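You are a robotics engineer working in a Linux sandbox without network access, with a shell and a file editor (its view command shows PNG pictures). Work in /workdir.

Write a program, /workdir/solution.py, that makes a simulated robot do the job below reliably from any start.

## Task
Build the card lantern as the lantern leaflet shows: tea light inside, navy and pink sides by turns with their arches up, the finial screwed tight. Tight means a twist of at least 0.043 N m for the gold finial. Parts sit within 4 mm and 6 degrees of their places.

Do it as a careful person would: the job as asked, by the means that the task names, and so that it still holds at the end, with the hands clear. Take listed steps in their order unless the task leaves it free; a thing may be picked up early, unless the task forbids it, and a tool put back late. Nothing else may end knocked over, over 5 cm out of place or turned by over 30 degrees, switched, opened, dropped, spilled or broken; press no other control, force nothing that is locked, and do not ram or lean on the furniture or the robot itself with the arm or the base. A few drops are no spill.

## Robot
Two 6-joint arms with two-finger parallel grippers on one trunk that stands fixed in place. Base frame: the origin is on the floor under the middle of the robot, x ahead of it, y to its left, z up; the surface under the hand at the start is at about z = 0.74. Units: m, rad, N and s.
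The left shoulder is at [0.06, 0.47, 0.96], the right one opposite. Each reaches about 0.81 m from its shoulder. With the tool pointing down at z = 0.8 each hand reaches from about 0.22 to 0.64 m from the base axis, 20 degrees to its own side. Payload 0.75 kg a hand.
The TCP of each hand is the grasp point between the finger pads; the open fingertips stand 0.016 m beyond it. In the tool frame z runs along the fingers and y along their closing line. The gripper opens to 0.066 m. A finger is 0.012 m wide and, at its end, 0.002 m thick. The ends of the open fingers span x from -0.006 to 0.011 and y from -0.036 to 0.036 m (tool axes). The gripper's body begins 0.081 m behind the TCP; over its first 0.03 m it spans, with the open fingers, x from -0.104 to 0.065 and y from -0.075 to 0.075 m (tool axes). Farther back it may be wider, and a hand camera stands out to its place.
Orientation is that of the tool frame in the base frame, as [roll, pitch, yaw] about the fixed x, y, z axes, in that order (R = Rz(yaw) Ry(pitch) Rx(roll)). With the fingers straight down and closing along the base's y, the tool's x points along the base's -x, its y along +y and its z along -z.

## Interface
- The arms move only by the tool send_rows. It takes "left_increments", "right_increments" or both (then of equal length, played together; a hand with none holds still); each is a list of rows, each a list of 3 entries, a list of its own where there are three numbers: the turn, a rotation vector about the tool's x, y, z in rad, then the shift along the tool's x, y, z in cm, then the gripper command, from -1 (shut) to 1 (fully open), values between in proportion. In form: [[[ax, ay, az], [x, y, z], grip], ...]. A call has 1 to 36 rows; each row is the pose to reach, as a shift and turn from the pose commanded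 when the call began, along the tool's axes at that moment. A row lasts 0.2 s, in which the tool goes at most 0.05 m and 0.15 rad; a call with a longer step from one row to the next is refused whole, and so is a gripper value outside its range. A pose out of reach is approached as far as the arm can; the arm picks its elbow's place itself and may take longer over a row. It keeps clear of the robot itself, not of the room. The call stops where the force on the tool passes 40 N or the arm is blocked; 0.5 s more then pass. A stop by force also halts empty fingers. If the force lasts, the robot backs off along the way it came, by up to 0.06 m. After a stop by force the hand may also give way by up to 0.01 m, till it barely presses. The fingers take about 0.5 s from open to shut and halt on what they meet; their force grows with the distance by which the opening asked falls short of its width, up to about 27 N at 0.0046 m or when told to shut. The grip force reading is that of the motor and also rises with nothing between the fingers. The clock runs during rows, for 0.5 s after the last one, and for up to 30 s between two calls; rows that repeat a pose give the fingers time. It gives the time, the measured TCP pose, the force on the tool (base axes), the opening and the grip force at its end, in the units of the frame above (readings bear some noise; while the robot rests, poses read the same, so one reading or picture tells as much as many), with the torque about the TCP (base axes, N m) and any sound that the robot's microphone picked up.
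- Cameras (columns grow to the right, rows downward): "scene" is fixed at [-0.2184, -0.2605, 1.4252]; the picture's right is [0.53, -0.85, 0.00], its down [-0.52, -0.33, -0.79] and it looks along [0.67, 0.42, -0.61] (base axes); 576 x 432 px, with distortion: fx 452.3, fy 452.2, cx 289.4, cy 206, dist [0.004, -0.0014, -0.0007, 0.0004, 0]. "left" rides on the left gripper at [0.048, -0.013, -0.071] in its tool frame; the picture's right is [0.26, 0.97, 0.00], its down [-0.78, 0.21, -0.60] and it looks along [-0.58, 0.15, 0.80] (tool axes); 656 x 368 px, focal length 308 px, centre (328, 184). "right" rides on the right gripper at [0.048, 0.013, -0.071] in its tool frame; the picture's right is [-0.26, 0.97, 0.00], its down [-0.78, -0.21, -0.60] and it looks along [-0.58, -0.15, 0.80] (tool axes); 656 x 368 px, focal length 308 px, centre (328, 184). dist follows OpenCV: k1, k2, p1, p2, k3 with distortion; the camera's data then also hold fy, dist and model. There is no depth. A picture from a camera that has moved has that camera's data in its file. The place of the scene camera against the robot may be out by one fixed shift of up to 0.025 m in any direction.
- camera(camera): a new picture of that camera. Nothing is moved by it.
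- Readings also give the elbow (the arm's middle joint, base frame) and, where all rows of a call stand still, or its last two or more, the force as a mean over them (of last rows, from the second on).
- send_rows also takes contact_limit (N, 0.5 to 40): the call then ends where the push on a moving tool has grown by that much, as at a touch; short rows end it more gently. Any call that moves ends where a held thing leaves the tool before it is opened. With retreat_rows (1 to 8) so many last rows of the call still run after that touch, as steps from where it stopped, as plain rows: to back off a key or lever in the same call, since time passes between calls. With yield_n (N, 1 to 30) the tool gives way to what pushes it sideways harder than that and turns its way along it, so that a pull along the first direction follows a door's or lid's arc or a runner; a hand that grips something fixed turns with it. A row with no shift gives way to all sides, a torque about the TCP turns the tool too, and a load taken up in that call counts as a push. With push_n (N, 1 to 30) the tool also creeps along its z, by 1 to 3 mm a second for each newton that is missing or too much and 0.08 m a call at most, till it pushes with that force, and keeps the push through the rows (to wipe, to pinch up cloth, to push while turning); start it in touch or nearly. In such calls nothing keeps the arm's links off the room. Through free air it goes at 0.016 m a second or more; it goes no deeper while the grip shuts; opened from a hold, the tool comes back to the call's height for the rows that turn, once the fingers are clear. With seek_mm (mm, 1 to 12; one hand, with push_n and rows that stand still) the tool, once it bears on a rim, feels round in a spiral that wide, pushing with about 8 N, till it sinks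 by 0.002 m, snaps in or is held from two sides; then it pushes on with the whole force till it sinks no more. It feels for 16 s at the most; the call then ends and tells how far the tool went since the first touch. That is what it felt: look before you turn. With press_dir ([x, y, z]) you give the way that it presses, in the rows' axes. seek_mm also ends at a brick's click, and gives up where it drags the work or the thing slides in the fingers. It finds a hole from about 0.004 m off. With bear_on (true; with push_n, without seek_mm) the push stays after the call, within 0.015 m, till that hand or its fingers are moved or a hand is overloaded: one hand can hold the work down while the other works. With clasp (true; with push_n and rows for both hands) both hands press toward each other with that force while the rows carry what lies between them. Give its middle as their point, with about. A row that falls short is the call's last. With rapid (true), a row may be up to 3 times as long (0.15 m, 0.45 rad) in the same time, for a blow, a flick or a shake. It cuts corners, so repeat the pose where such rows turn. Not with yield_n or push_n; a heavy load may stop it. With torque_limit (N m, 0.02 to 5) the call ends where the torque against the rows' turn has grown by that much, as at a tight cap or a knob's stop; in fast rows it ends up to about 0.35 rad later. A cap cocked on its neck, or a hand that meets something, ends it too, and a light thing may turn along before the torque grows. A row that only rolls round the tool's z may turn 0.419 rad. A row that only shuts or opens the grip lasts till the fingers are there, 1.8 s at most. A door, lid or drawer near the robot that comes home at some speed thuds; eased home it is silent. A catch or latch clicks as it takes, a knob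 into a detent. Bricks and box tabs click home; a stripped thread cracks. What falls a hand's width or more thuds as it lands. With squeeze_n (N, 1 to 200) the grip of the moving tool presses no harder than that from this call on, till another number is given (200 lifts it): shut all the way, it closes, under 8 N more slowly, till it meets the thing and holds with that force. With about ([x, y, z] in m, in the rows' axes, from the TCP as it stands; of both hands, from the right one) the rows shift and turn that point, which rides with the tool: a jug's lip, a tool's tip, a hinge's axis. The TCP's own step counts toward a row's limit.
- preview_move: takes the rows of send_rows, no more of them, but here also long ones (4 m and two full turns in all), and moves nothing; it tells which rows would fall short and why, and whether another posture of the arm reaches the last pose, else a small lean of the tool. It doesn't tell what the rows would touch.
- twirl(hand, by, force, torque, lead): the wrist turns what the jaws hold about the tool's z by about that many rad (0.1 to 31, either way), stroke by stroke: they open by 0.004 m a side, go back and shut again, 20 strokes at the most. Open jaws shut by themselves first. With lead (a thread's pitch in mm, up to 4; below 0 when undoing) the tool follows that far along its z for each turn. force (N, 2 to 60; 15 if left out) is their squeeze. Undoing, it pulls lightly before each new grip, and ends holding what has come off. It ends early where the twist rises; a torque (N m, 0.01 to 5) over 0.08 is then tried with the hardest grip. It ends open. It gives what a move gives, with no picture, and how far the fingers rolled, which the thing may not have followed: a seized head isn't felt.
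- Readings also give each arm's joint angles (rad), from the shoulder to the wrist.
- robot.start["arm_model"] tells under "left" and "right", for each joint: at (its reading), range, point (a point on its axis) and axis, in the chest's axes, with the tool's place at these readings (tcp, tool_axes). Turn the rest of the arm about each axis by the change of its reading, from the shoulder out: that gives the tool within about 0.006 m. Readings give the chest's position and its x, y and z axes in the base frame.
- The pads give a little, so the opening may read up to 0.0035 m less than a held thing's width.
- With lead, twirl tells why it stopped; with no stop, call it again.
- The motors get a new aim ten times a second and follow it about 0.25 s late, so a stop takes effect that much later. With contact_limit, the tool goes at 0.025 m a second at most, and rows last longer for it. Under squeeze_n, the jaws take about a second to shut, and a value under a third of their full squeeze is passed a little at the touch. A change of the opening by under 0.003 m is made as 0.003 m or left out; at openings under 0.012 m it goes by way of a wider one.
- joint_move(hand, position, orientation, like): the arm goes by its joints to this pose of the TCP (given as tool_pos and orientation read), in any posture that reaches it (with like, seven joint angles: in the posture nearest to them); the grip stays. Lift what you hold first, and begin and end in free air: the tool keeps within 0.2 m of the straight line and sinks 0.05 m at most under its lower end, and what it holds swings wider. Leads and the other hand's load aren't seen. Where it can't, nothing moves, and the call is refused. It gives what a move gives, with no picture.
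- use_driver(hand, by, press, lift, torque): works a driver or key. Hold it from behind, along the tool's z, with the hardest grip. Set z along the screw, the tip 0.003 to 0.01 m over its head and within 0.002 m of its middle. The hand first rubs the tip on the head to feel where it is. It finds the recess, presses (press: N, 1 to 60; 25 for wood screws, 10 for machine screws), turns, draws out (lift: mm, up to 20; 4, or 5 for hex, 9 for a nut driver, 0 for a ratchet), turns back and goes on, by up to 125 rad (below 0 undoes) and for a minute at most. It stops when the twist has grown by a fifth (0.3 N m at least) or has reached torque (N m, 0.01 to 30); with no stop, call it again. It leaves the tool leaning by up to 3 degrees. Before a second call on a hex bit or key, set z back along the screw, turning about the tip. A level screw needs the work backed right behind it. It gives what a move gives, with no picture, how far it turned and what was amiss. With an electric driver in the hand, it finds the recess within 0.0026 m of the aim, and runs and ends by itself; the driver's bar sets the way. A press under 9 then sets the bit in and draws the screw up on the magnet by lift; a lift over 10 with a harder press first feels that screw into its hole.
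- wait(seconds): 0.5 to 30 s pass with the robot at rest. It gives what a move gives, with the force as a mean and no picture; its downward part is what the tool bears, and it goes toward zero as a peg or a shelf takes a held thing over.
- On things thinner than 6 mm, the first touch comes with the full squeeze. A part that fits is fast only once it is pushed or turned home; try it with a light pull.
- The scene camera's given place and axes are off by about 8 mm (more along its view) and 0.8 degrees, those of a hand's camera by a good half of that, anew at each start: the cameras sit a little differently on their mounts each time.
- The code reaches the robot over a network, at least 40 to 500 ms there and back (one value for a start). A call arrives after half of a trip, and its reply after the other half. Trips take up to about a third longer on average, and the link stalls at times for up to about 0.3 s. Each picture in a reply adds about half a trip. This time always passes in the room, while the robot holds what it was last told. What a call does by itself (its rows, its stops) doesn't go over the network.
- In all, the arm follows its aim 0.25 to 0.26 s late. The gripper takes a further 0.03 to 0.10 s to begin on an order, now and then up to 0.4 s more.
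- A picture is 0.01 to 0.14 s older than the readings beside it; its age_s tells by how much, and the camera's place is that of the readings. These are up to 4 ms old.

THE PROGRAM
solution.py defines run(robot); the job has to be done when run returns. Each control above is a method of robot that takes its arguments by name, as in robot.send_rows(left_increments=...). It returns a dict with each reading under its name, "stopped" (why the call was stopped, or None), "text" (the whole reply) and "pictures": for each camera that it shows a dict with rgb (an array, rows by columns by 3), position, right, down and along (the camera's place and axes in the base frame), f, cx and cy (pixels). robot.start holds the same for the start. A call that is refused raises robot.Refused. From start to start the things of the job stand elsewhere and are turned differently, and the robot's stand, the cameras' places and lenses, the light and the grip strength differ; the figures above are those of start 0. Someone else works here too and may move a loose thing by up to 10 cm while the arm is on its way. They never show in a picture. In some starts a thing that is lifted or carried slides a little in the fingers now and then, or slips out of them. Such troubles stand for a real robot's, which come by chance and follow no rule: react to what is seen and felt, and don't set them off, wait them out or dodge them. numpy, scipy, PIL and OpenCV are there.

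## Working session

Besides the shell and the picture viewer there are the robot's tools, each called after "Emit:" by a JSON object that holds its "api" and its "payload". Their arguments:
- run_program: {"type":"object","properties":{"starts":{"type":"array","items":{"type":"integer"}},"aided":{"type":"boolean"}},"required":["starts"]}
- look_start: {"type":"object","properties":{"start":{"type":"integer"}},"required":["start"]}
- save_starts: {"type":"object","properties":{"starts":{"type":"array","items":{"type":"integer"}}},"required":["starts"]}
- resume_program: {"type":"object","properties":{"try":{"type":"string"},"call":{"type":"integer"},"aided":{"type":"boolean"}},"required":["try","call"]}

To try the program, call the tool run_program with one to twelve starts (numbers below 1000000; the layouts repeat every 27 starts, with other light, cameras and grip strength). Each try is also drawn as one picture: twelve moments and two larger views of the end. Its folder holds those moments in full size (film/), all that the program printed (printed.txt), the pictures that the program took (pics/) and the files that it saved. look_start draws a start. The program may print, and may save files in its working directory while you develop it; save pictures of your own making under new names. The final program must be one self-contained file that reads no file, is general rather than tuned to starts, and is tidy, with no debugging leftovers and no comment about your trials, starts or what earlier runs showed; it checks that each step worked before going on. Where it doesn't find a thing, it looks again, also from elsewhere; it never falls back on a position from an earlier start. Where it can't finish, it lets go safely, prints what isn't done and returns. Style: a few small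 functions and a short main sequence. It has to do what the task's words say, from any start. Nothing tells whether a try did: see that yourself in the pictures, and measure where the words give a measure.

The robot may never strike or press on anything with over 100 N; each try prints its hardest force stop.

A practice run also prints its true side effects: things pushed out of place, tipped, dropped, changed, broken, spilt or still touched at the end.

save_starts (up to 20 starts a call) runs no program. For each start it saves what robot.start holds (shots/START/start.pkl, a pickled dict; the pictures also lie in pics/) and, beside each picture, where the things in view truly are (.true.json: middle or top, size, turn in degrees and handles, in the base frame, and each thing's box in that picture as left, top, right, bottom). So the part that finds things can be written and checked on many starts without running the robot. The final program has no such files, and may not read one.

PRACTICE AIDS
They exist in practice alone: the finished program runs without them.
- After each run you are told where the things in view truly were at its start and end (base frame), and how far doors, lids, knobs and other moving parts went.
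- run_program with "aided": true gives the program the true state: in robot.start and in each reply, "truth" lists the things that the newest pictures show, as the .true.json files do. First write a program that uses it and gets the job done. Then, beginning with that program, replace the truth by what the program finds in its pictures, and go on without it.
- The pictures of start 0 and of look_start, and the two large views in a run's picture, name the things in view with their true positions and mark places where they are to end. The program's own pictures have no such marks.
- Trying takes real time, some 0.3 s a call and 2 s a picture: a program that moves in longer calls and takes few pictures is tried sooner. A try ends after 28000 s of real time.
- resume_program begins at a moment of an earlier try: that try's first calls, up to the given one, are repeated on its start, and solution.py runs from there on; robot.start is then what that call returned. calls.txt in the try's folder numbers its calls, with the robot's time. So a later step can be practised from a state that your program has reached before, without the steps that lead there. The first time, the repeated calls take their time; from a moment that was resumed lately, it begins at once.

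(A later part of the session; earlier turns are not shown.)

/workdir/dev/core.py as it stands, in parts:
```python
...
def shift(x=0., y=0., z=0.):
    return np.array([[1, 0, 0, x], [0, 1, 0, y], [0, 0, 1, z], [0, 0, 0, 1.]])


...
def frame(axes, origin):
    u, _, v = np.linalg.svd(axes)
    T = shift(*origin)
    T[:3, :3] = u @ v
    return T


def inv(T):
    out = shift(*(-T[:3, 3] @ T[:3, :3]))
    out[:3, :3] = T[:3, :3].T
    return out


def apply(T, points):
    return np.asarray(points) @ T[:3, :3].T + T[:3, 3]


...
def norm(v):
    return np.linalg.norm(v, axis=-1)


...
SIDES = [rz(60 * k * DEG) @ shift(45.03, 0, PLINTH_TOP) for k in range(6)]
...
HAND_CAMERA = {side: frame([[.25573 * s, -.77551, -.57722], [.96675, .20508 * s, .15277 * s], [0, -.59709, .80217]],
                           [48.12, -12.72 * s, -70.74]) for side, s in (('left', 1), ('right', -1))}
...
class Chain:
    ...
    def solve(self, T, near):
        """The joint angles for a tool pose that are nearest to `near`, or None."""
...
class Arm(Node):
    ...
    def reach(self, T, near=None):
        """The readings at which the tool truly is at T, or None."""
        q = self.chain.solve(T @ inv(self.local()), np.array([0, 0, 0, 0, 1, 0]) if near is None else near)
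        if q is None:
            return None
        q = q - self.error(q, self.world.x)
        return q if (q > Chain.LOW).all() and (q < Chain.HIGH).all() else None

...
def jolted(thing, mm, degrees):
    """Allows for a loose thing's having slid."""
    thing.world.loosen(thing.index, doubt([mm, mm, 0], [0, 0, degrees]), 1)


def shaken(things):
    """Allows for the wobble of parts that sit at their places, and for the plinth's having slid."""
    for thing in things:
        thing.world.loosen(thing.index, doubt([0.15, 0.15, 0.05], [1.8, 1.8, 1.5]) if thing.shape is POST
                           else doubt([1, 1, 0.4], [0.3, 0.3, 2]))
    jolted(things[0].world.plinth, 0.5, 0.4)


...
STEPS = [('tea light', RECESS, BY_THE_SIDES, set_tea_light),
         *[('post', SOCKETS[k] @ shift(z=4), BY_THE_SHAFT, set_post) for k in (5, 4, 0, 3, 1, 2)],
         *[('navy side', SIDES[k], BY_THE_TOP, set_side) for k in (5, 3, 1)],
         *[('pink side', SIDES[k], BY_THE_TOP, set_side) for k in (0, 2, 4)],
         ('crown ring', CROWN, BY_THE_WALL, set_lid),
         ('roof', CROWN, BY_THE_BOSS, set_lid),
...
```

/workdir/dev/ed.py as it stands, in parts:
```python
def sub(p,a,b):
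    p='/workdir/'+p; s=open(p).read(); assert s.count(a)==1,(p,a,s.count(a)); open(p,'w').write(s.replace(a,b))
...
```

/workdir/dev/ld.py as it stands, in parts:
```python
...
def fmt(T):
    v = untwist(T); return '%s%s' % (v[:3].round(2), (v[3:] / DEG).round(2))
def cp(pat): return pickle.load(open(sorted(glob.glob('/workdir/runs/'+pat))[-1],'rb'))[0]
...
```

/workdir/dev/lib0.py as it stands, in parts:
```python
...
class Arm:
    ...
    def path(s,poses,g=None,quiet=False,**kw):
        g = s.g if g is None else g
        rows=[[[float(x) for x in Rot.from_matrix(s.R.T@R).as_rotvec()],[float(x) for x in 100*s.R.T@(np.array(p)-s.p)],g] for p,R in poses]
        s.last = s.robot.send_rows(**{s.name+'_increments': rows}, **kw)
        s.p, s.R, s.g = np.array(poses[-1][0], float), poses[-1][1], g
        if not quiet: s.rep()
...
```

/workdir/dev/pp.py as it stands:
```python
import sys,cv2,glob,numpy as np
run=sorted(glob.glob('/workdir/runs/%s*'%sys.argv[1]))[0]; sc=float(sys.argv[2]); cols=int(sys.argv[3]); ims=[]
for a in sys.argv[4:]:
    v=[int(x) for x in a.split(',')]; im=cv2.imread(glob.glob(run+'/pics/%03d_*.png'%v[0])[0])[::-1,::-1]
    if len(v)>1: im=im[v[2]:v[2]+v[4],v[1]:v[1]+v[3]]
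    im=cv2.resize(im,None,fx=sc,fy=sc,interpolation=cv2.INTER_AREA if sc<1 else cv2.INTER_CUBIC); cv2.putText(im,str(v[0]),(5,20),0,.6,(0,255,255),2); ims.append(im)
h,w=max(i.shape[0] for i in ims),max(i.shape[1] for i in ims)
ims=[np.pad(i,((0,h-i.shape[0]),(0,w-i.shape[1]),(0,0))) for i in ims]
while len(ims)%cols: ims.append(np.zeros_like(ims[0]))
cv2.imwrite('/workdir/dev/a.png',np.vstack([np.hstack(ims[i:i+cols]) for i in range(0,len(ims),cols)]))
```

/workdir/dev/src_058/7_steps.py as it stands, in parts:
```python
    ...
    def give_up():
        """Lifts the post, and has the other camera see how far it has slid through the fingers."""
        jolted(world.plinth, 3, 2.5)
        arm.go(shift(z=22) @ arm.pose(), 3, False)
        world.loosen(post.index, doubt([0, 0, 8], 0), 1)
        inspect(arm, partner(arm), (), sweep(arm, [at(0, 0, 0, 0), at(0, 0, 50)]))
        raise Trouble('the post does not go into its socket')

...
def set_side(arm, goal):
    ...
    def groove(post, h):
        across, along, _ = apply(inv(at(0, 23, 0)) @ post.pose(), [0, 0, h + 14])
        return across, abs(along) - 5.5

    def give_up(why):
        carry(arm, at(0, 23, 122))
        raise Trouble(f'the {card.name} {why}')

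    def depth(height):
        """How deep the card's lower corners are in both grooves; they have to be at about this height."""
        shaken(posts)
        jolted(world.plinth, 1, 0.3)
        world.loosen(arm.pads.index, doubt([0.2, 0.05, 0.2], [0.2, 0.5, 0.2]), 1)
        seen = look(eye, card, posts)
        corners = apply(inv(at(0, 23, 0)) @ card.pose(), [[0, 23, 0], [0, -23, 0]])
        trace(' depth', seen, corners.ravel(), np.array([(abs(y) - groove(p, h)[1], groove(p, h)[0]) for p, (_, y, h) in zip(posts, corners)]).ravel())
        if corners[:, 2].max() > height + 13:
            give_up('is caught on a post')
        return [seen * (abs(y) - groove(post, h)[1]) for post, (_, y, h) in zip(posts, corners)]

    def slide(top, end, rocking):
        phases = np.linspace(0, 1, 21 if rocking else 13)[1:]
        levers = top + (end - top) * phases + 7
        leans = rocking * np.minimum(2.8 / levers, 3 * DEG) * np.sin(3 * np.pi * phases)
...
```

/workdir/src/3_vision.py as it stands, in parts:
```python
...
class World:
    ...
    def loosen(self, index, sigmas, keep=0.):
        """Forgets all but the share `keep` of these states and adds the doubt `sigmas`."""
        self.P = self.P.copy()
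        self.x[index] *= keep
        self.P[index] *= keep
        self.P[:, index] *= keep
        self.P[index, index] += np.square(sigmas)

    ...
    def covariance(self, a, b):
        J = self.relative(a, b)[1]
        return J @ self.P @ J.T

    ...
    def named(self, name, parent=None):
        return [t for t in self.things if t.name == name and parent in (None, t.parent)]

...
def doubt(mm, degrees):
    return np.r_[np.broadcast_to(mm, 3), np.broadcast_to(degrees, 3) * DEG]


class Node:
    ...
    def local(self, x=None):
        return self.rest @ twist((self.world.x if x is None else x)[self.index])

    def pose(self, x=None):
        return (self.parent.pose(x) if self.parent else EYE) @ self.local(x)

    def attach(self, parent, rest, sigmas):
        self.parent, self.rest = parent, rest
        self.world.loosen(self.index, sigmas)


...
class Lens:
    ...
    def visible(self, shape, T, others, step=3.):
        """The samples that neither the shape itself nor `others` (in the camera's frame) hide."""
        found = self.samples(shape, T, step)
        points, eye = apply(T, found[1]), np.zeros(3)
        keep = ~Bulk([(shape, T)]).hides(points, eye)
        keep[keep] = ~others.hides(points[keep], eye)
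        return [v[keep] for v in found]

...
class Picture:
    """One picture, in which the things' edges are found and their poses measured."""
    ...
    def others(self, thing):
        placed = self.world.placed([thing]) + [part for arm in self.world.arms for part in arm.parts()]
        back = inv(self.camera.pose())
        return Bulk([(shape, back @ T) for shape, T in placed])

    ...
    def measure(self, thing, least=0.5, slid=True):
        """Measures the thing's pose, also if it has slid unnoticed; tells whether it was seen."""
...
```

```bash
cd /workdir && cat mk.py && cat dev/empty.py && sed -n 1,200p dev/harness.py 2>/dev/null | head -150
```

```text
import sys,glob
src=''.join(open(f).read() for f in sorted(glob.glob('/workdir/src/[0-9]*.py')))
open('/workdir/dev/core.py','w').write(src+'\ndef trace(*a): pass\n')
if len(sys.argv)>1:
    if sys.argv[1]=='final':
        import re
        open('/workdir/solution.py','w').write(re.sub(r'(?m)^ *trace\(.*\n','',src).rstrip()+'\n')
    else:
        open('/workdir/solution.py','w').write(src+'\n'+''.join(open(f).read() for f in ['/workdir/dev/harness.py']+sys.argv[1:]))
# ---- development harness
import pickle, time, os, glob, sys
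np.set_printoptions(precision=2, suppress=True, linewidth=170)
DEV = type('D', (), dict(n=0, t=0., pics=[], world=None, verbose=True, calls=0, last=None, log=[], path=None, spent={}))
T0 = time.time()
def P(*a): print('[%d %.0fs]' % (DEV.calls, DEV.t), *a, flush=True)
def fmt(T):
    v = untwist(T); return '%s%s' % (v[:3].round(2), (v[3:] / DEG).round(2))
class Spy:
    def __init__(s, robot): s._r = robot; s.start = robot.start; s.Refused = robot.Refused
    def __getattr__(s, name):
        f = getattr(s._r, name)
        def g(**kw):
            DEV.calls += 1
            DEV.kw = kw; t = time.time(); r = f(**kw); DEV.spent[name] = DEV.spent.get(name, 0) + time.time() - t; DEV.t = r.get('time', DEV.t); DEV.last = {**(DEV.last or {}), **r}
            return r
        return g
    def __reduce__(s): return (dict, ())
def overlay(pic):
    im = pic.drawn if hasattr(pic, 'drawn') else cv2.resize(pic.rgb.astype('uint8')[:, :, ::-1], None, fx=2, fy=2, interpolation=cv2.INTER_CUBIC)
    back = inv(pic.camera.pose())
    for t in pic.done[-1:]:
        for p in pic.lens.visible(t.shape, back @ t.pose(), pic.others(t), 5.)[2]:
            cv2.circle(im, (int(round(2 * p[0] + 0.5)), int(round(2 * p[1] + 0.5))), 1, (0, 0, 255), -1)
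    return im
def flush_pic():
    if DEV.pics:
        pic, name = DEV.pics.pop()
        im = pic.drawn
        cv2.imwrite(name, im[::-1, ::-1] if im.shape[1] == 1312 else im, [cv2.IMWRITE_JPEG_QUALITY, 88])
_measure = Picture.measure
def measure(pic, thing, *a, **k):
    if not hasattr(pic, 'done'):
        flush_pic(); pic.done = []; DEV.n += 1; pic.tag = 'v%04d' % DEV.calls; DEV.pics.append((pic, pic.tag + '.jpg'))
        pickle.dump((pic.world, pic.camera, cv2.imencode('.png', pic.rgb.astype('uint8'))[1], pic.lens), open(pic.tag + '.pkl', 'wb'))
    ok = _measure(pic, thing, *a, **k)
    pic.done.append(thing); pic.drawn = overlay(pic)
    return ok
Picture.measure = measure
def trace(kind, *a):
    if kind == 'fit':
        pic, thing, share, T, S, fit = a
        if fit and share > 0:
            d = untwist(inv(T) @ fit[0])
            P('  fit', getattr(pic.camera.parent, 'side', 'scene')[0], getattr(thing, 'name', 'tips'), '%.2f m%.0f' % (share, d @ np.linalg.solve(S + 1e-12 * np.eye(6), d)), fmt(inv(T) @ fit[0]))
    elif kind == 'reply':
        arm, r = a
        f, names = sys._getframe(), []
        while f: names.append(f.f_code.co_name); f = f.f_back
        DEV.log.append(dict(call=DEV.calls, t=DEV.t, side=arm.side, shoulder=arm.chain.shoulder, command=arm.command, rows=DEV.kw.get(arm.side + '_increments'), q=arm.q, opening=arm.opening, names=names[2:9],
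                            path=DEV.path if 'drive' in names else None, held=arm.held and arm.held.name, way=arm.way, trim=arm.trim.copy(), force=r[arm.side + '_contact_force'], stopped=r['stopped']))
        odd = [k for k in r if not k.startswith(('left_', 'right_', 'chest')) and k not in ('stopped', 'text', 'time', 'pictures', 'truth') and 'joints allow' not in k]
        if r.get('stopped') or odd: P('  reply', arm.side, r.get('stopped'), {k: r[k] for k in odd}, arm.opening, r[arm.side + '_grip_force'], r[arm.side + '_contact_force'])
    elif kind in ('route', 'wedge'): pass
    elif kind == 'drive': DEV.path = a[1:]
    elif kind == 'plan':
        c, thing, (a1, G1, t1), (a2, G2, t2) = a[0]
        d = lambda T: 'az %.0f tilt %.0f' % (np.arctan2(T[1, 2], T[0, 2]) / DEG, np.arccos(-T[2, 2]) / DEG)
        P('PLAN %.1f' % c, thing.name, a1.side, G1[:3, 3].round(), d(thing.pose() @ t1 @ G1), '->', a2.side, G2[:3, 3].round(), d(a[1] @ t2 @ G2))
    elif kind == 'spread': P('  spread', a[0].name, '%.2f' % a[1])
    else: P(kind, *a)
def checkpoint(obj, name):
    pickle.dump((obj, DEV.calls), open('cp_%s_%.2f.pkl' % (name.replace(' ', ''), DEV.t), 'wb')); P('CHECKPOINT', name, 'wall %.0f cpu %.0f' % (time.time() - T0, time.process_time()), {k: round(v) for k, v in DEV.spent.items()})
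SHAPES = {k: v for k, v in list(globals().items()) if isinstance(v, Shape)}
def shape_named(n): return globals()[n]
Shape.__reduce__ = lambda s: (shape_named, (next(k for k, v in SHAPES.items() if v is s),))
def restore(robot):
    t = robot.start['time']
    def dist(f):
        if abs(float(f[:-4].split('_')[-1]) - t) > 1.5: return 9
        try: w = pickle.load(open(f, 'rb'))[0]
        except Exception: return 9
        return round(sum(np.abs(a.q - np.array(robot.start[a.side + '_joint angles'])[[0, 1, 3, 4, 5, 6]] * a.mirror()).max() for a in w.arms), 3) + abs(float(f[:-4].split('_')[-1]) - t) / 100
    f = min(sorted(glob.glob('/workdir/runs/*/cp_*.pkl'), reverse=True), key=dist)
    w, DEV.calls = pickle.load(open(f, 'rb')); DEV.t = t; P('restored', f, dist(f))
    for a in w.arms: a.robot = robot; a.read(robot.start)
    return w
_assemble, _survey, _run, _fetch = assemble, survey, run, fetch
def assemble(world, name, *a):
    _assemble(world, name, *a); world.done += 1; checkpoint(world, name)
def fetch(world, *a):
    r = _fetch(world, *a); checkpoint(world, 'held'); return r
def survey(world):
    _survey(world); sd = np.sqrt(np.diag(world.P)); world.done = 0
    for a in world.arms: P('off', world.x[a.offset] / DEG, sd[a.offset] / DEG, 'mount', world.x[a.camera.index] / doubt(1, 1), sd[a.camera.index][:3])
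    P('board', fmt(world.board.pose())); checkpoint(world, 'survey')
def run(robot):
    robot = Spy(robot)
    try:
        if robot.start['time'] == 0: return _run(robot)
        w = restore(robot)
        for step in STEPS[w.done:][:globals().get('ONLY', 99)]: assemble(w, *step)
        if w.done == len(STEPS): clear_hands(w)
    finally: flush_pic(); pickle.dump(DEV.log, open('log.pkl', 'wb')); print(' ' * 2500); P('END')
_me = type(sys)('lantern'); _me.__dict__.update(globals()); sys.modules['lantern'] = _me
for _k, _v in list(globals().items()):
    if (isinstance(_v, type) or _k == 'shape_named') and _v.__module__ == __name__: _v.__module__ = 'lantern'
```

```bash
cd /workdir && cat > dev/only11.py <<'E'
del STEPS[13:]
E
python mk.py dev/only11.py
```

```text
(no output)
```

Emit:
{"api": "run_program", "payload": {"starts": [343,337,5001]}}

```text
start 343: the program ran to its end; ended at 882 s after 349 calls; force stops 0; side effects: none; picture: runs/063_start343/film.png
truly, at the start (base frame, m): grooved post middle [0.518, 0.271, 0.81], turned -60.0 degrees; grooved post middle [0.518, 0.323, 0.81], turned -60.0 degrees; grooved post middle [0.518, 0.375, 0.81], turned -60.0 degrees; grooved post middle [0.576, 0.271, 0.81], turned -60.0 degrees; grooved post middle [0.576, 0.323, 0.81], turned -60.0 degrees; grooved post middle [0.576, 0.375, 0.81], turned -60.0 degrees; navy star side middle [0.514, -0.02, 0.8], turned -90.0 degrees; pink flower side middle [0.514, -0.096, 0.8], turned -90.0 degrees; navy star side middle [0.514, -0.172, 0.8], turned -90.0 degrees; pink flower side middle [0.58, -0.02, 0.8], turned -90.0 degrees; navy star side middle [0.58, -0.096, 0.8], turned -90.0 degrees; pink flower side middle [0.58, -0.172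, 0.8], turned -90.0 degrees; battery tea light middle [0.382, 0.145, 0.768], turned -69.0 degrees; crown ring middle [0.385, 0.315, 0.762], turned -90.0 degrees; lantern roof middle [0.35, -0.1, 0.78], turned 57.0 degrees; gold finial middle [0.377, 0.081, 0.761], turned -99.0 degrees
truly, at the end (base frame, m): grooved post middle [0.547, 0.089, 0.814], turned -148.0 degrees; grooved post middle [0.501, 0.063, 0.814], turned -88.0 degrees; grooved post middle [0.544, 0.142, 0.814], turned -88.0 degrees; grooved post middle [0.457, 0.087, 0.814], turned -149.0 degrees; grooved post middle [0.5, 0.166, 0.814], turned -148.0 degrees; grooved post middle [0.454, 0.139, 0.814], turned -89.0 degrees; navy star side middle [0.455, 0.112, 0.818], turned -89.0 degrees; pink flower side middle [0.545, 0.114, 0.818], turned -88.0 degrees; navy star side middle [0.523, 0.075, 0.818], turned -147.0 degrees; pink flower side middle [0.479, 0.073, 0.818], turned -28.0 degrees; navy star side middle [0.522, 0.153, 0.818], turned -29.0 degrees; pink flower side middle [0.477, 0.152, 0.818], turned -149.0 degrees; crown ring middle [0.385, 0.315, 0.762], turned -90.0 degrees; lantern roof middle [0.35, -0.1, 0.78], turned 57.0 degrees; gold finial middle [0.377, 0.081, 0.761], turned -99.0 degrees; lantern project board middle [0.457, 0.11, 0.754], turned -90.0 degrees
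                                                                                                                                                                                                                                                                                                                                                                                                                                                                                                                                                                                                                                                                                                                                                                                                                                                                                                                                                                                                                                                                                                                                                                                                                                                                                                                                                                                                                                                                                                                                                                                                                                                                                                                                                                                                                                                                                                                                                                                                                                                                                                                                                                                                                                                                                                                                                                                                                                                                                                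                                                                                    
[349 882s] END

start 337: the program ran to its end; ended at 778 s after 311 calls; force stops 0; side effects: none; picture: runs/063_start337/film.png
truly, at the start (base frame, m): grooved post middle [0.518, 0.071, 0.81], turned -60.0 degrees; grooved post middle [0.518, 0.123, 0.81], turned -60.0 degrees; grooved post middle [0.518, 0.175, 0.81], turned -60.0 degrees; grooved post middle [0.576, 0.071, 0.81], turned -60.0 degrees; grooved post middle [0.576, 0.123, 0.81], turned -60.0 degrees; grooved post middle [0.576, 0.175, 0.81], turned -60.0 degrees; navy star side middle [0.514, -0.22, 0.8], turned -90.0 degrees; pink flower side middle [0.514, -0.296, 0.8], turned -90.0 degrees; navy star side middle [0.514, -0.372, 0.8], turned -90.0 degrees; pink flower side middle [0.58, -0.22, 0.8], turned -90.0 degrees; navy star side middle [0.58, -0.296, 0.8], turned -90.0 degrees; pink flower side middle [0.58, -0.372, 0.8], turned -90.0 degrees; battery tea light middle [0.365, -0.048, 0.768], turned -90.0 degrees; crown ring middle [0.385, 0.115, 0.762], turned -90.0 degrees; lantern roof middle [0.332, -0.297, 0.78], turned 145.0 degrees; gold finial middle [0.371, -0.154, 0.761], turned 8.0 degrees
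truly, at the end (base frame, m): grooved post middle [0.507, -0.139, 0.814], turned -90.0 degrees; grooved post middle [0.552, -0.061, 0.814], turned -90.0 degrees; grooved post middle [0.553, -0.114, 0.814], turned -150.0 degrees; grooved post middle [0.462, -0.061, 0.814], turned -90.0 degrees; grooved post middle [0.505, -0.036, 0.814], turned -30.0 degrees; grooved post middle [0.46, -0.114, 0.814], turned -30.0 degrees; navy star side middle [0.462, -0.088, 0.818], turned -91.0 degrees; pink flower side middle [0.484, -0.049, 0.818], turned -151.0 degrees; navy star side middle [0.53, -0.127, 0.818], turned -149.0 degrees; pink flower side middle [0.552, -0.088, 0.818], turned -90.0 degrees; navy star side middle [0.529, -0.05, 0.818], turned -29.0 degrees; pink flower side middle [0.485, -0.128, 0.818], turned 150.0 degrees; crown ring middle [0.385, 0.115, 0.762], turned -90.0 degrees; lantern roof middle [0.332, -0.297, 0.78], turned 145.0 degrees; gold finial middle [0.371, -0.154, 0.761], turned 8.0 degrees; lantern project board middle [0.457, -0.09, 0.754], turned -90.0 degrees
                                                                                                                                                                                                                                                                                                                                                                                                                                                                                                                                                                                                                                                                                                                                                                                                                                                                                                                                                                                                                                                                                                                                                                                                                                                                                                                                           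                                                                                                                                                                                                                                                                                                                                                                                                                                                                                                                                                                                                                                                                                                                                                                                                                                                                                                                                                                                                                                                                                                                                                                                                                                         
[311 778s] END

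start 5001: the program ran to its end; ended at 790 s after 319 calls; force stops 0; side effects: none; picture: runs/063_start5001/film.png
truly, at the start (base frame, m): grooved post middle [0.518, 0.121, 0.81], turned -60.0 degrees; grooved post middle [0.518, 0.173, 0.81], turned -60.0 degrees; grooved post middle [0.518, 0.225, 0.81], turned -60.0 degrees; grooved post middle [0.576, 0.121, 0.81], turned -60.0 degrees; grooved post middle [0.576, 0.173, 0.81], turned -60.0 degrees; grooved post middle [0.576, 0.225, 0.81], turned -60.0 degrees; navy star side middle [0.514, -0.17, 0.8], turned -90.0 degrees; pink flower side middle [0.514, -0.246, 0.8], turned -90.0 degrees; navy star side middle [0.514, -0.322, 0.8], turned -90.0 degrees; pink flower side middle [0.58, -0.17, 0.8], turned -90.0 degrees; navy star side middle [0.58, -0.246, 0.8], turned -90.0 degrees; pink flower side middle [0.58, -0.322, 0.8], turned -90.0 degrees; battery tea light middle [0.365, 0.002, 0.768], turned -90.0 degrees; crown ring middle [0.385, 0.165, 0.762], turned -90.0 degrees; lantern roof middle [0.367, -0.264, 0.78], turned -22.0 degrees; gold finial middle [0.407, -0.06, 0.761], turned 28.0 degrees
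truly, at the end (base frame, m): grooved post middle [0.553, -0.008, 0.814], turned -89.0 degrees; grooved post middle [0.509, -0.087, 0.814], turned -89.0 degrees; grooved post middle [0.553, -0.061, 0.814], turned -29.0 degrees; grooved post middle [0.462, -0.012, 0.814], turned 31.0 degrees; grooved post middle [0.506, 0.016, 0.814], turned -29.0 degrees; grooved post middle [0.463, -0.062, 0.814], turned -29.0 degrees; navy star side middle [0.464, -0.036, 0.818], turned -89.0 degrees; pink flower side middle [0.485, 0.003, 0.818], turned -150.0 degrees; navy star side middle [0.532, -0.074, 0.818], turned -149.0 degrees; pink flower side middle [0.487, -0.075, 0.818], turned 150.0 degrees; navy star side middle [0.531, 0.003, 0.818], turned -29.0 degrees; pink flower side middle [0.554, -0.035, 0.818], turned -88.0 degrees; crown ring middle [0.385, 0.165, 0.762], turned -90.0 degrees; lantern roof middle [0.367, -0.264, 0.78], turned -22.0 degrees; gold finial middle [0.407, -0.06, 0.761], turned 28.0 degrees
                                                                                                                                                                                                                                                                                                                                                                                                                                                                                                                                                                                                                                                                                                                                                                                                                                                                                                                                                                                                                                                                                                                                                                                                                                                                                                                                                                                                                       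                                                                                                                                                                                                                                                                                                                                                                                                                                                                                                                                                                                                                                                                                                                                                                                                                                                                                                                                                                                                                                                                                                                                                             
[319 790s] END
```

```bash
cd /workdir; for s in 343 337 5001; do echo == $s; grep -E " depth|Once more|wag|PLAN.*side" runs/063_start$s/printed.txt | cut -c1-150; done | head -80; awk '/PLAN.*pink/{c++} c>=2 && c<3' runs/063_start343/printed.txt | grep -vE "fit . (board|plinth)" | cut -c1-140 | head -50
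```

```text
== 343
[160 380s] PLAN 1.6 navy side right [-0.  1. 95.] az 89 tilt 60 -> right [-0.  1. 95.] az 30 tilt 60
[160 380s] PLAN 1.6 navy side right [-0.  1. 95.] az 89 tilt 60 -> right [-0.  1. 95.] az 30 tilt 60
[178 432s]  depth True [  2.    24.13  87.16   1.96 -21.87  87.15] [ 3.41  0.68 -0.35 -0.5 ]
[180 438s]  depth True [  2.11  24.28  55.51   1.65 -21.72  55.19] [3.31 0.94 0.69 0.67]
[182 443s]  depth True [  1.79  22.32  32.71   1.55 -23.68  32.9 ] [1.71 0.42 2.79 0.46]
[186 450s] PLAN 4.4 navy side right [ -0. -20.  96.] az 88 tilt 50 -> right [ -0. -20.  96.] az 90 tilt 50
[186 450s] PLAN 4.4 navy side right [ -0. -20.  96.] az 88 tilt 50 -> right [ -0. -20.  96.] az 90 tilt 50
[200 495s]  depth True [ -0.18  23.89  89.11  -0.42 -22.11  89.13] [ 2.62 -0.43  0.47  0.03]
[202 501s]  depth True [  2.5   21.94  54.06   1.83 -24.06  53.68] [ 0.53  1.64  1.56 -0.37]
[204 507s]  depth True [  1.8   21.62  31.95   1.54 -24.38  31.79] [1.23 1.08 2.92 0.9 ]
[208 513s] PLAN 5.6 navy side right [ -0. -20.  96.] az 88 tilt 50 -> left [ -0. -19.  97.] az -30 tilt 40
[237 587s]  depth True [  0.    21.13  88.67   0.17 -24.87  88.78] [0.94 0.59 2.9  0.03]
[239 593s]  depth True [ -0.85  22.39  51.03  -0.82 -23.61  51.19] [ 2.15  0.02  2.67 -2.42]
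[241 597s]  depth True [ -0.64  21.08  30.3   -0.53 -24.92  30.68] [ 0.78  0.06  2.91 -0.38]
[245 604s] PLAN 4.5 pink side right [ -0. -20.  96.] az 88 tilt 50 -> left [ -0. -20.  96.] az -90 tilt 50
[245 604s] PLAN 4.5 pink side right [ -0. -20.  96.] az 88 tilt 50 -> left [ -0. -20.  96.] az -90 tilt 50
[274 674s]  depth True [ -0.35  23.16  86.6   -0.43 -22.84  86.81] [ 3.04 -0.19  2.39 -0.  ]
[276 678s]  depth True [ -1.05  21.94  52.48  -0.92 -24.06  52.58] [ 1.33 -0.81  2.97 -0.39]
[278 683s]  depth True [ -1.19  22.01  32.6   -1.07 -23.99  32.67] [ 1.4  -0.55  2.17 -0.39]
[285 701s] PLAN 2.3 pink side right [-0.  0. 94.] az 89 tilt 70 -> right [-0.  0. 94.] az 30 tilt 70
[285 701s] PLAN 2.3 pink side right [-0.  0. 94.] az 89 tilt 70 -> right [-0.  0. 94.] az 30 tilt 70
[303 750s]  depth True [  2.37  25.52  91.53   1.7  -20.47  91.08] [ 2.85  2.44 -0.34 -0.08]
[305 756s]  depth True [ -0.11  22.77  51.55  -0.03 -23.22  51.38] [ 2.24 -0.22  2.65 -0.2 ]
[307 760s]  depth True [  0.9   22.39  29.1    1.19 -23.61  29.01] [1.84 0.02 2.88 0.19]
[311 766s] PLAN 5.1 pink side right [ -0. -20.  96.] az 88 tilt 50 -> left [ -0. -19.  97.] az -30 tilt 40
[339 855s]  depth True [ -1.44  23.86  89.4   -1.13 -22.14  89.17] [ 2.7  -0.55  1.64 -0.27]
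[341 859s]  depth True [  1.38  23.52  53.64   1.25 -22.48  53.45] [2.42 1.07 1.82 0.96]
[343 863s]  depth True [  1.    22.77  32.39   0.92 -23.23  32.49] [2.09 0.51 2.69 0.37]
== 337
[161 394s] PLAN 0.5 navy side right [-0.  4. 98.] az 87 tilt 20 -> right [-0.  4. 98.] az 30 tilt 20
[161 394s] PLAN 0.5 navy side right [-0.  4. 98.] az 87 tilt 20 -> right [-0.  4. 98.] az 30 tilt 20
[176 432s]  depth True [  1.29  23.48  88.73   1.16 -22.52  88.69] [2.91 0.29 2.16 0.66]
[178 436s]  depth True [ -0.04  23.59  53.13   0.01 -22.41  53.21] [ 2.71 -0.56  1.83 -0.61]
[180 440s]  depth True [ -0.38  23.17  33.95  -0.14 -22.83  33.9 ] [ 2.15 -0.77  2.24 -0.69]
[184 446s] PLAN 0.5 navy side right [-0.  4. 98.] az 87 tilt 20 -> right [-0.  4. 98.] az 90 tilt 20
[184 446s] PLAN 0.5 navy side right [-0.  4. 98.] az 87 tilt 20 -> right [-0.  4. 98.] az 90 tilt 20
[199 487s]  depth True [  1.12  22.86  88.04   1.03 -23.14  88.1 ] [ 2.12 -0.04  0.84  0.48]
[201 493s]  depth True [  0.56  22.22  52.33   0.82 -23.78  52.26] [ 1.78 -0.09  3.77 -0.4 ]
[203 497s]  depth True [ -0.43  23.61  31.9   -0.03 -22.39  31.26] [ 2.76 -0.25  1.87 -0.21]
[207 503s] PLAN 5.3 navy side right [ -0. -20.  96.] az 89 tilt 50 -> left [ -0. -20.  96.] az -30 tilt 50
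[232 576s]  depth True [ -0.32  23.9   89.46  -0.39 -22.1   89.23] [3.22 1.63 1.21 0.39]
[234 582s]  depth True [  0.33  24.26  55.16   0.25 -21.74  54.81] [2.66 0.02 1.23 0.72]
[236 588s]  depth True [  0.55  24.87  33.55   0.49 -21.13  33.12] [ 2.68  0.65 -0.28  1.78]
[240 594s] PLAN 1.2 pink side right [-0.  1. 96.] az 89 tilt 50 -> right [-0.  1. 96.] az 90 tilt 50
[240 594s] PLAN 1.2 pink side right [-0.  1. 96.] az 89 tilt 50 -> right [-0.  1. 96.] az 90 tilt 50
[255 632s]  depth True [  0.47  22.87  87.99   0.07 -23.13  88.14] [2.37 0.   0.4  0.87]
[257 637s]  depth True [  0.02  21.92  52.11  -0.13 -24.08  52.05] [ 1.47 -0.7   3.21 -0.48]
[259 641s]  depth True [  1.38  22.74  33.52   1.4  -23.26  33.14] [ 2.36 -0.17  2.76  0.  ]
[263 647s] PLAN 0.7 pink side right [-0.  3. 97.] az 88 tilt 30 -> right [-0.  3. 97.] az 30 tilt 30
[263 647s] PLAN 0.7 pink side right [-0.  3. 97.] az 88 tilt 30 -> right [-0.  3. 97.] az 30 tilt 30
[277 688s]  depth True [ -1.06  24.08  90.11  -1.18 -21.92  89.93] [ 3.07 -1.13 -0.27 -0.43]
[279 694s]  depth True [ -0.76  21.48  49.84  -0.69 -24.52  50.05] [ 1.09 -0.32  2.87 -0.31]
[281 699s]  depth True [ -0.57  21.96  30.    -0.52 -24.04  30.14] [ 1.6  -0.13  3.08 -0.17]
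[285 706s] PLAN 0.6 pink side right [-0.  4. 98.] az 87 tilt 20 -> right [-0.  4. 98.] az -30 tilt 20
[301 748s]  depth True [ -0.15  23.53  89.38  -0.58 -22.47  89.36] [ 3.42 -1.   -0.66  0.43]
[303 754s]  depth True [  1.07  21.21  50.01   1.13 -24.79  50.29] [ 0.79 -0.36  2.46  0.25]
[305 759s]  depth True [  1.62  22.26  29.91   1.5  -23.74  30.06] [1.54 0.11 2.38 0.35]
== 5001
[156 378s] PLAN 0.7 navy side right [-0.  3. 97.] az 88 tilt 30 -> right [-0.  3. 97.] az 30 tilt 30
[156 378s] PLAN 0.7 navy side right [-0.  3. 97.] az 88 tilt 30 -> right [-0.  3. 97.] az 30 tilt 30
[171 421s]  depth True [  1.67  24.26  87.85   0.86 -21.73  87.71] [ 3.57  0.22  1.17 -0.19]
[173 426s]  depth True [  0.58  22.67  51.76   0.32 -23.33  52.02] [ 2.65 -0.36  2.36 -0.25]
[175 430s]  depth True [  0.09  23.92  32.77  -0.35 -22.08  32.4 ] [ 3.45 -0.49  1.86 -0.04]
[179 436s] PLAN 0.7 navy side right [-0.  3. 97.] az 88 tilt 30 -> right [-0.  3. 97.] az 90 tilt 30
[179 436s] PLAN 0.7 navy side right [-0.  3. 97.] az 88 tilt 30 -> right [-0.  3. 97.] az 90 tilt 30
[193 477s]  depth True [ -0.14  23.79  89.21  -0.06 -22.21  89.33] [ 2.79  0.04 -0.26  0.24]
[195 482s]  depth True [  0.02  23.57  52.92  -0.01 -22.42  52.39] [ 2.94 -0.16  2.05 -0.12]
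[197 487s]  depth True [  0.88  23.22  31.6    0.79 -22.78  31.28] [ 2.6   0.04  2.81 -0.29]
[201 492s] PLAN 4.8 navy side right [ -0. -20.  96.] az 89 tilt 50 -> left [ -0. -19.  97.] az -30 tilt 40
[229 565s]  depth True [ -0.85  24.04  90.42  -0.77 -21.96  90.05] [3.28 0.92 1.5  0.57]
[231 569s]  depth True [  0.21  22.22  51.04   0.15 -23.78  51.22] [ 1.95  0.86  2.94 -0.58]
[233 573s]  depth True [  0.37  22.17  32.89   0.22 -23.83  32.91] [ 1.76  1.02  2.8  -0.42]
[237 579s] PLAN 1.6 pink side right [-0.  1. 95.] az 89 tilt 60 -> right [-0.  1. 95.] az 90 tilt 60
[237 579s] PLAN 1.6 pink side right [-0.  1. 95.] az 89 tilt 60 -> right [-0.  1. 95.] az 90 tilt 60
[247 605s] PLAN 1.6 pink side right [-0.  1. 95.] az 90 tilt 60 -> right [-0.  1. 95.] az 90 tilt 60
[265 651s]  depth True [  0.92  24.16  93.06   1.1  -21.84  92.72] [ 2.35  0.22  1.47 -0.14]
[267 655s]  depth True [ -0.27  22.89  52.44  -0.12 -23.11  52.31] [ 2.24 -0.48  1.79  0.83]
[269 659s]  depth True [ -0.47  22.77  34.11  -0.31 -23.23  33.86] [ 2.3  -0.56  2.82 -0.27]
[273 664s] PLAN 0.9 pink side right [-0.  2. 97.] az 88 tilt 40 -> right [-0.  2. 97.] az 30 tilt 40
[245 604s] PLAN 4.5 pink side right [ -0. -20.  96.] az 88 tilt 50 -> left [ -0. -20.  96.] az -90 tilt 50
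[248 612s]   fit r pink side 0.73 m1 [ 0.18  0.21 -0.03][-0.01 -1.11 -0.19]
[253 620s] grab pink side 0.4
[254 622s] lifted [ 0.79  1.27 23.64]
[256 627s] station left [-1.34  0.31  1.45  0.54  1.05 -1.07] 1.5950836377129127
[259 636s]   fit l pink side 0.84 m1 [-0.43  1.36 -0.92][ 0.15  0.24 -0.41]
[264 648s] grab pink side 0.4
[266 652s] CHECKPOINT held wall 804 cpu 68 {'send_rows': 690, 'joint_move': 1, 'camera': 45}
[267 656s] station right [ 0.62  0.89  0.82  0.59  1.1  -1.16] 1.7950448263715038
[270 662s]   fit r pink side 0.81 m1 [ 0.9  -0.05  0.76][ 0.28 -0.33 -0.48]
[270 662s]   fit r post 0.81 m0 [ 0.02 -0.06 -0.04][ 0.    0.08 -0.08]
[270 662s]   fit r post 0.70 m0 [-0.01  0.04 -0.07][-0.32  0.16 -0.37]
[271 665s]  door [ 0.9   0.66 -2.01  0.22 -0.44 -0.15]
[272 667s]  door [ 0.29 -0.9  -0.8  -0.24 -0.03 -0.06]
[274 674s]   fit r pink side 0.79 m1 [-0.45 -0.74 -0.49][-0.2   0.07 -0.03]
[274 674s]   fit r post 0.82 m0 [-0.    0.01  0.03][ 0.12 -0.19  0.54]
[274 674s]   fit r post 0.77 m0 [-0.01  0.01 -0.02][ 0.03 -0.01 -0.21]
[274 674s]  depth True [ -0.35  23.16  86.6   -0.43 -22.84  86.81] [ 3.04 -0.19  2.39 -0.  ]
[276 678s]   fit r pink side 0.84 m1 [ 0.13  0.31 -0.14][ 0.12  0.01 -0.13]
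[276 678s]   fit r post 0.84 m0 [ 0.03 -0.04  0.01][-0.45 -0.58  0.12]
[276 678s]   fit r post 0.92 m0 [-0.01  0.02  0.01][-0.26  0.55  0.04]
[276 678s]  depth True [ -1.05  21.94  52.48  -0.92 -24.06  52.58] [ 1.33 -0.81  2.97 -0.39]
[278 683s]   fit r pink side 0.84 m1 [ 0.    0.18 -0.21][ 0.03  0.08 -0.19]
[278 683s]   fit r post 0.76 m1 [ 0.02 -0.03  0.02][-0.5  -0.52  0.78]
[278 683s]   fit r post 0.90 m1 [-0.    0.   -0.01][-1.16  1.22 -0.1 ]
[278 683s]  depth True [ -1.19  22.01  32.6   -1.07 -23.99  32.67] [ 1.4  -0.55  2.17 -0.39]
[282 689s]   fit r post 0.82 m0 [ 0.01 -0.01  0.05][ 0.15 -0.01  0.3 ]
[282 689s]   fit r post 0.76 m0 [-0.   -0.   -0.01][ 0.09 -0.13 -0.16]
[282 689s] VERIFY pink side False [0. 0. 0. 0. 0. 0.] [-2.16  3.75  0.05][ 0.   -0.01  1.68]
[282 689s] station left [-0.48  0.4   2.22  0.76 -0.38 -0.49] 1.3675347341157675
[285 701s]   fit l pink side 0.85 m0 [-0.03  0.31  0.  ][ 0.12 -0.63  0.28]
[285 701s]   fit l post 0.72 m1 [-0.08 -0.01  0.03][-0.    0.04 -0.37]
[285 701s]   fit l post 0.93 m0 [-0.06 -0.05 -0.02][-0.08  0.07  0.24]
[285 701s] VERIFY pink side True [-0.02  0.31 -0.01  0.11 -0.64  0.28] [-2.18  3.58  0.06][ 0.   -0.01  1.6 ]
[285 701s] CHECKPOINT pink side wall 894 cpu 72 {'send_rows': 767, 'joint_move': 1, 'camera': 52}
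```

```bash
cd /workdir && cat dev/ld.py; cat runs/058_start343/pics/324_right.json; ls runs/063_start343/cp_*
```

```text
import sys,pickle,glob,time; sys.path.insert(0,'/workdir/dev')
import core; sys.modules['lantern']=core
from core import *
core.shape_named=lambda n:getattr(core,n)
np.set_printoptions(precision=2,suppress=True,linewidth=170)
def fmt(T):
    v = untwist(T); return '%s%s' % (v[:3].round(2), (v[3:] / DEG).round(2))
def cp(pat): return pickle.load(open(sorted(glob.glob('/workdir/runs/'+pat))[-1],'rb'))[0]
def pic(pat):
    w,cam,rgb,lens=pickle.load(open(sorted(glob.glob('/workdir/runs/'+pat))[-1],'rb'))
    if rgb.ndim<3: rgb=cv2.imdecode(rgb,1)
    return Picture(cam,dict(rgb=rgb,f=lens.focal,cx=lens.centre[0]+.5,cy=lens.centre[1]+.5))
{"position": [0.382, -0.0344, 0.9308], "right": [-0.6186, 0.7672, 0.1695], "down": [0.3536, 0.0792, 0.932], "along": [0.7017, 0.6364, -0.3203], "f": 308.0, "cx": 328.0, "cy": 184.0, "age_s": 0.017}runs/063_start343/cp_held_122.30.pkl
runs/063_start343/cp_held_171.80.pkl
runs/063_start343/cp_held_218.80.pkl
runs/063_start343/cp_held_267.50.pkl
runs/063_start343/cp_held_308.30.pkl
runs/063_start343/cp_held_355.50.pkl
runs/063_start343/cp_held_402.10.pkl
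runs/063_start343/cp_held_467.40.pkl
runs/063_start343/cp_held_566.00.pkl
runs/063_start343/cp_held_652.30.pkl
runs/063_start343/cp_held_720.20.pkl
runs/063_start343/cp_held_823.70.pkl
runs/063_start343/cp_held_87.00.pkl
runs/063_start343/cp_navyside_449.90.pkl
runs/063_start343/cp_navyside_513.40.pkl
runs/063_start343/cp_navyside_603.60.pkl
runs/063_start343/cp_pinkside_701.20.pkl
runs/063_start343/cp_pinkside_765.70.pkl
runs/063_start343/cp_pinkside_869.60.pkl
runs/063_start343/cp_post_149.80.pkl
runs/063_start343/cp_post_195.50.pkl
runs/063_start343/cp_post_245.10.pkl
runs/063_start343/cp_post_294.50.pkl
runs/063_start343/cp_post_338.40.pkl
runs/063_start343/cp_post_380.00.pkl
runs/063_start343/cp_survey_69.70.pkl
runs/063_start343/cp_tealight_106.10.pkl
```

```bash
cd /workdir && cat > dev/r343.py <<'E'
import sys; sys.path.insert(0,'/workdir/dev')
from ld import *
import json
w=cp('063_start343/cp_held_652.30.pkl'); L,R=w.arms; card=L.held
def load(n):
    f='/workdir/runs/058_start343/pics/%03d_right'%n; d=json.load(open(f+'.json')); d['rgb']=cv2.imread(f+'.png')[:,:,::-1]
    C=frame(np.transpose([d[a] for a in ('right','down','along')]),1000*np.array(d['position']))
    R.q=R.chain.solve(C@inv(HAND_CAMERA['right']),np.array([0.62,0.89,0.82,0.59,1.1,-1.16])); R.opening=66
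    return Picture(R.camera,d)
goal=SIDES[0]@w.plan[2]
posts=[min(w.named('post'), key=lambda p: norm(p.local()[:3, 3] - apply(goal, [0, y, 0]))) for y in (26, -26)]
core.trace=lambda k,*a: print('   fit',getattr(a[1],'name',''),'%.2f'%a[2]) if k=='fit' else None
w.loosen(R.index,doubt(2,.5),1); jolted(w.plinth,5,4); jolted(w.board,1,.2)
ims=[]
for n,h in ((321,88),(324,52),(326,32)):
    p=load(n); p.measure(w.board); p.measure(w.plinth)
    L.held=card; card.attach(w.plinth,goal@shift(z=h),doubt([2,2,2],[.7,1.5,1]))
    L.q=L.reach(card.pose()@inv(w.plan[1])@inv(w.plan[1])@w.plan[1]@w.plan[1]@w.plan[1]@inv(w.plan[1])) if 0 else L.reach(card.pose()@w.plan[1])
    shaken(posts); jolted(w.plinth,1,.3)
    for t in (card,*posts): p.measure(t)
    F=inv(w.plinth.pose()@goal)
    print(n,'corners',apply(F@card.pose(),[[0,23,0],[0,-23,0]]).ravel(),'grooves',np.ravel([apply(F@q.pose(),[0,0,h+14])[:2] for q in posts]),'sd',np.sqrt(np.diag(w.covariance(w.plinth,card)))/doubt(1,1), fmt(F@card.pose()))
    im=cv2.resize(p.rgb.astype('uint8')[:,:,::-1],None,fx=3,fy=3,interpolation=cv2.INTER_CUBIC)
    for t in (card,*posts):
        for u in p.lens.visible(t.shape,inv(R.camera.pose())@t.pose(),p.others(t),4.)[2]: cv2.circle(im,(int(3*u[0]+1.5),int(3*u[1]+1.5)),1,(0,255,255) if t is card else (0,0,255),-1)
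    ims.append(im[::-1,::-1][60:900,720:1170])
cv2.imwrite('dev/a.png',np.hstack(ims))
E
python dev/r343.py
```

```text
   fit board 0.86
   fit plinth 0.78
   fit pink side 0.81
   fit post 0.60
   fit post 0.71
321 corners [  1.09  27.4   89.46   0.96 -18.6   89.36] grooves [ -6.51  26.3    0.94 -25.28] sd [0.67 0.6  0.16 0.3  0.34 0.44] [ 1.03  4.4  89.41][ 0.13 -0.17 -0.17]
   fit board 0.92
   fit plinth 0.64
   fit plinth 0.74
   fit pink side 0.72
   fit pink side 0.72
   fit post 0.55
   fit post 0.53
324 corners [  4.51  22.15  48.     4.18 -23.84  47.67] grooves [ -3.45  25.92   1.86 -24.32] sd [0.66 0.75 0.17 0.34 0.44 0.49] [ 4.34 -0.84 47.83][ 0.4  -0.67 -0.41]
   fit board 0.58
   fit plinth 0.38
   fit plinth 0.82
   fit pink side 0.73
   fit pink side 0.72
   fit post 0.50
   fit post 0.76
326 corners [  3.4   24.3   32.91   2.56 -21.69  32.46] grooves [ -0.    26.    -0.26 -26.64] sd [0.74 0.86 0.22 0.32 0.45 0.53] [ 2.98  1.31 32.69][ 0.56 -1.09 -1.05]
```

View /workdir/dev/a.png

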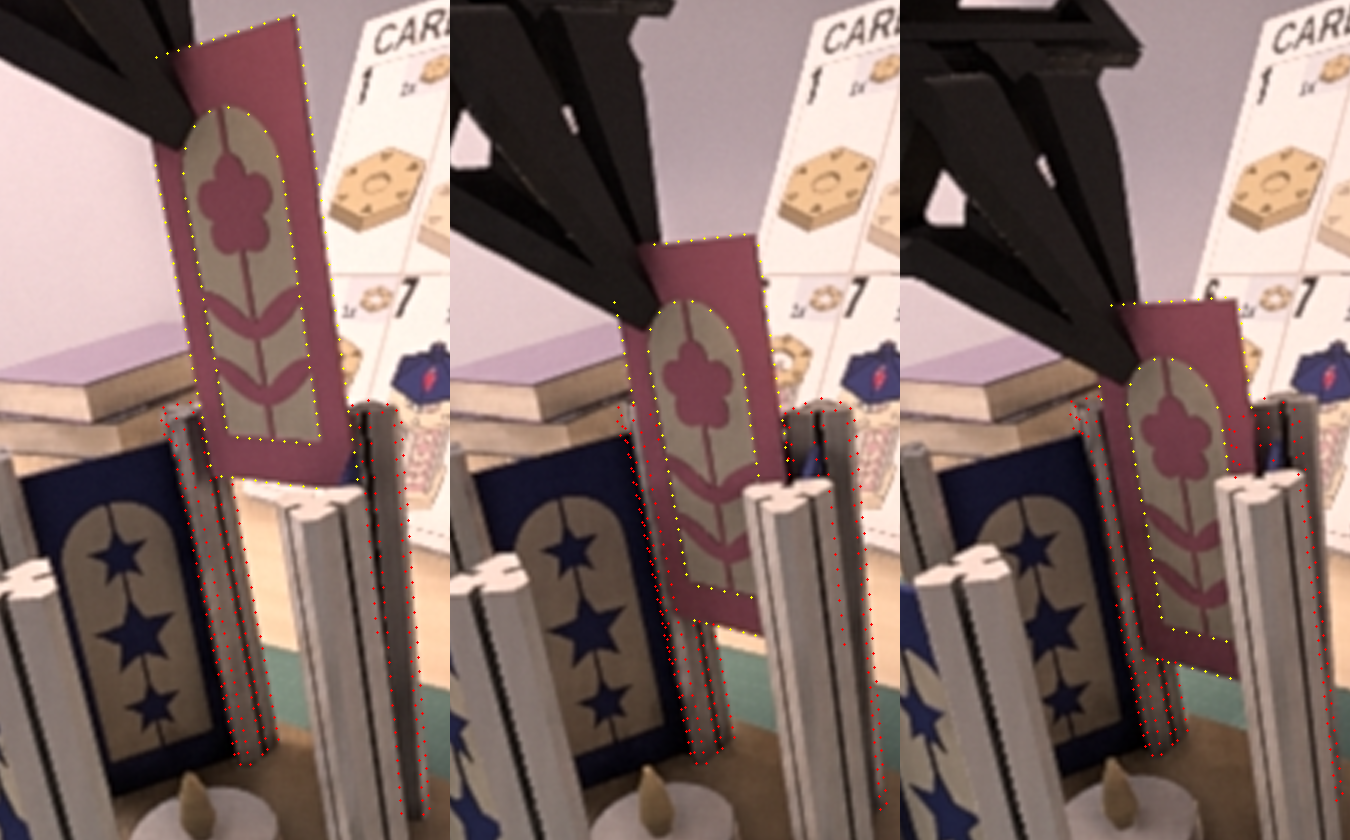

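```bash
cd /workdir && python - <<'E'
import sys; sys.path.insert(0,'dev')
from ed import sub
sub('src/7_steps.py','''            give_up('is caught on a post')
        return [seen * (abs(y) - groove(post, h)[1]) for post, (_, y, h) in zip(posts, corners)]
''','''            give_up('is caught on a post')
        grooves = np.array([groove(post, h) for post, h in zip(posts, corners[:, 2])])
        if np.abs(corners[:, 0] - grooves[:, 0]).max() > 1.3 + height / 20:
            give_up('has passed beside a post')
        return seen * (np.abs(corners[:, 1]) - grooves[:, 1])
''')
E
cat runs/058_start325/printed.txt; ls runs/058_start325/pics | grep png | tail -22 | tr '\n' ' '; cat dev/drops.py
```

```text
Once more, since the left arm stopped: stopped in row 9 (left hand): the held thing left the tool; the commanded pose is now the measured one.
Once more, since the crown ring is nowhere to be seen.
Once more, since the crown ring is nowhere to be seen.
Once more, since the crown ring is nowhere to be seen.
Once more, since the crown ring is nowhere to be seen.
Once more, since the crown ring is nowhere to be seen.
Once more, since the crown ring is nowhere to be seen.
Once more, since the crown ring is nowhere to be seen.
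Stopped, since the crown ring could not be set. Not done: crown ring, roof, finial.
535_left.png 537_left.png 539_left.png 541_left.png 543_left.png 545_right.png 547_right.png 549_right.png 552_right.png 554_right.png 557_left.png 558_left.png 561_left.png 563_left.png 565_left.png 567_left.png 569_left.png 571_right.png 573_right.png 575_right.png 577_right.png 580_right.png DROPS = {18: ['tea light'], 20: ['post', 'finial'], 21: ['post']}
_take_up = take_up
def take_up(arm, thing, G, way):
    if not hasattr(DEV, 'drops'):
        here = np.array(arm.robot.start['right_tool_pos'] + arm.robot.start['left_tool_pos'])
        def same(s):
            d = pickle.load(open('/workdir/shots/%d/start.pkl' % s, 'rb'))
            return np.abs(np.array(d['right_tool_pos'] + d['left_tool_pos']) - here).max() < 1e-4
        DEV.s, DEV.drops = next(((s, list(v)) for s, v in DROPS.items() if same(s)), (0, [])); P('DROPS', DEV.drops)
    w = arm.world
    if thing.name == 'finial' and 'finial' in DEV.drops:
        DEV.drops.remove('finial'); P('INJECT high grip')
        _take_up(arm, thing, shift(z=6) @ G, way); thing.rest = thing.rest @ shift(z=6); return
    _take_up(arm, thing, G, way)
    if thing.name in DEV.drops and (DEV.s != 20 or w.done == 3):
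        DEV.drops.remove(thing.name); P('INJECT', thing.name)
        if DEV.s == 21: arm.fingers(way.width + 8); arm.fingers(0)
        else: w.plinth.rest = shift(*{18: (-50, 60), 20: (10, 45)}[DEV.s]) @ w.plinth.rest @ rz(8 * DEG)
```

```bash
cd /workdir && ls runs/058_start325/pics | grep png | awk -F_ '$1>385 && $1<432' | tr '\n' ' '; python dev/pp.py 058_start325 0.7 3 $(ls runs/058_start325/pics | grep png | awk -F_ '$1>388 && $1<420 {print $1+0}' | head -9)
```

```text
388_left.png 400_left.png 401_left.png 404_left.png 406_left.png 408_left.png 410_left.png 413_left.png 415_right.png 417_right.png 419_right.png 421_right.png 423_right.png 426_left.png 427_left.png 430_left.png 
```

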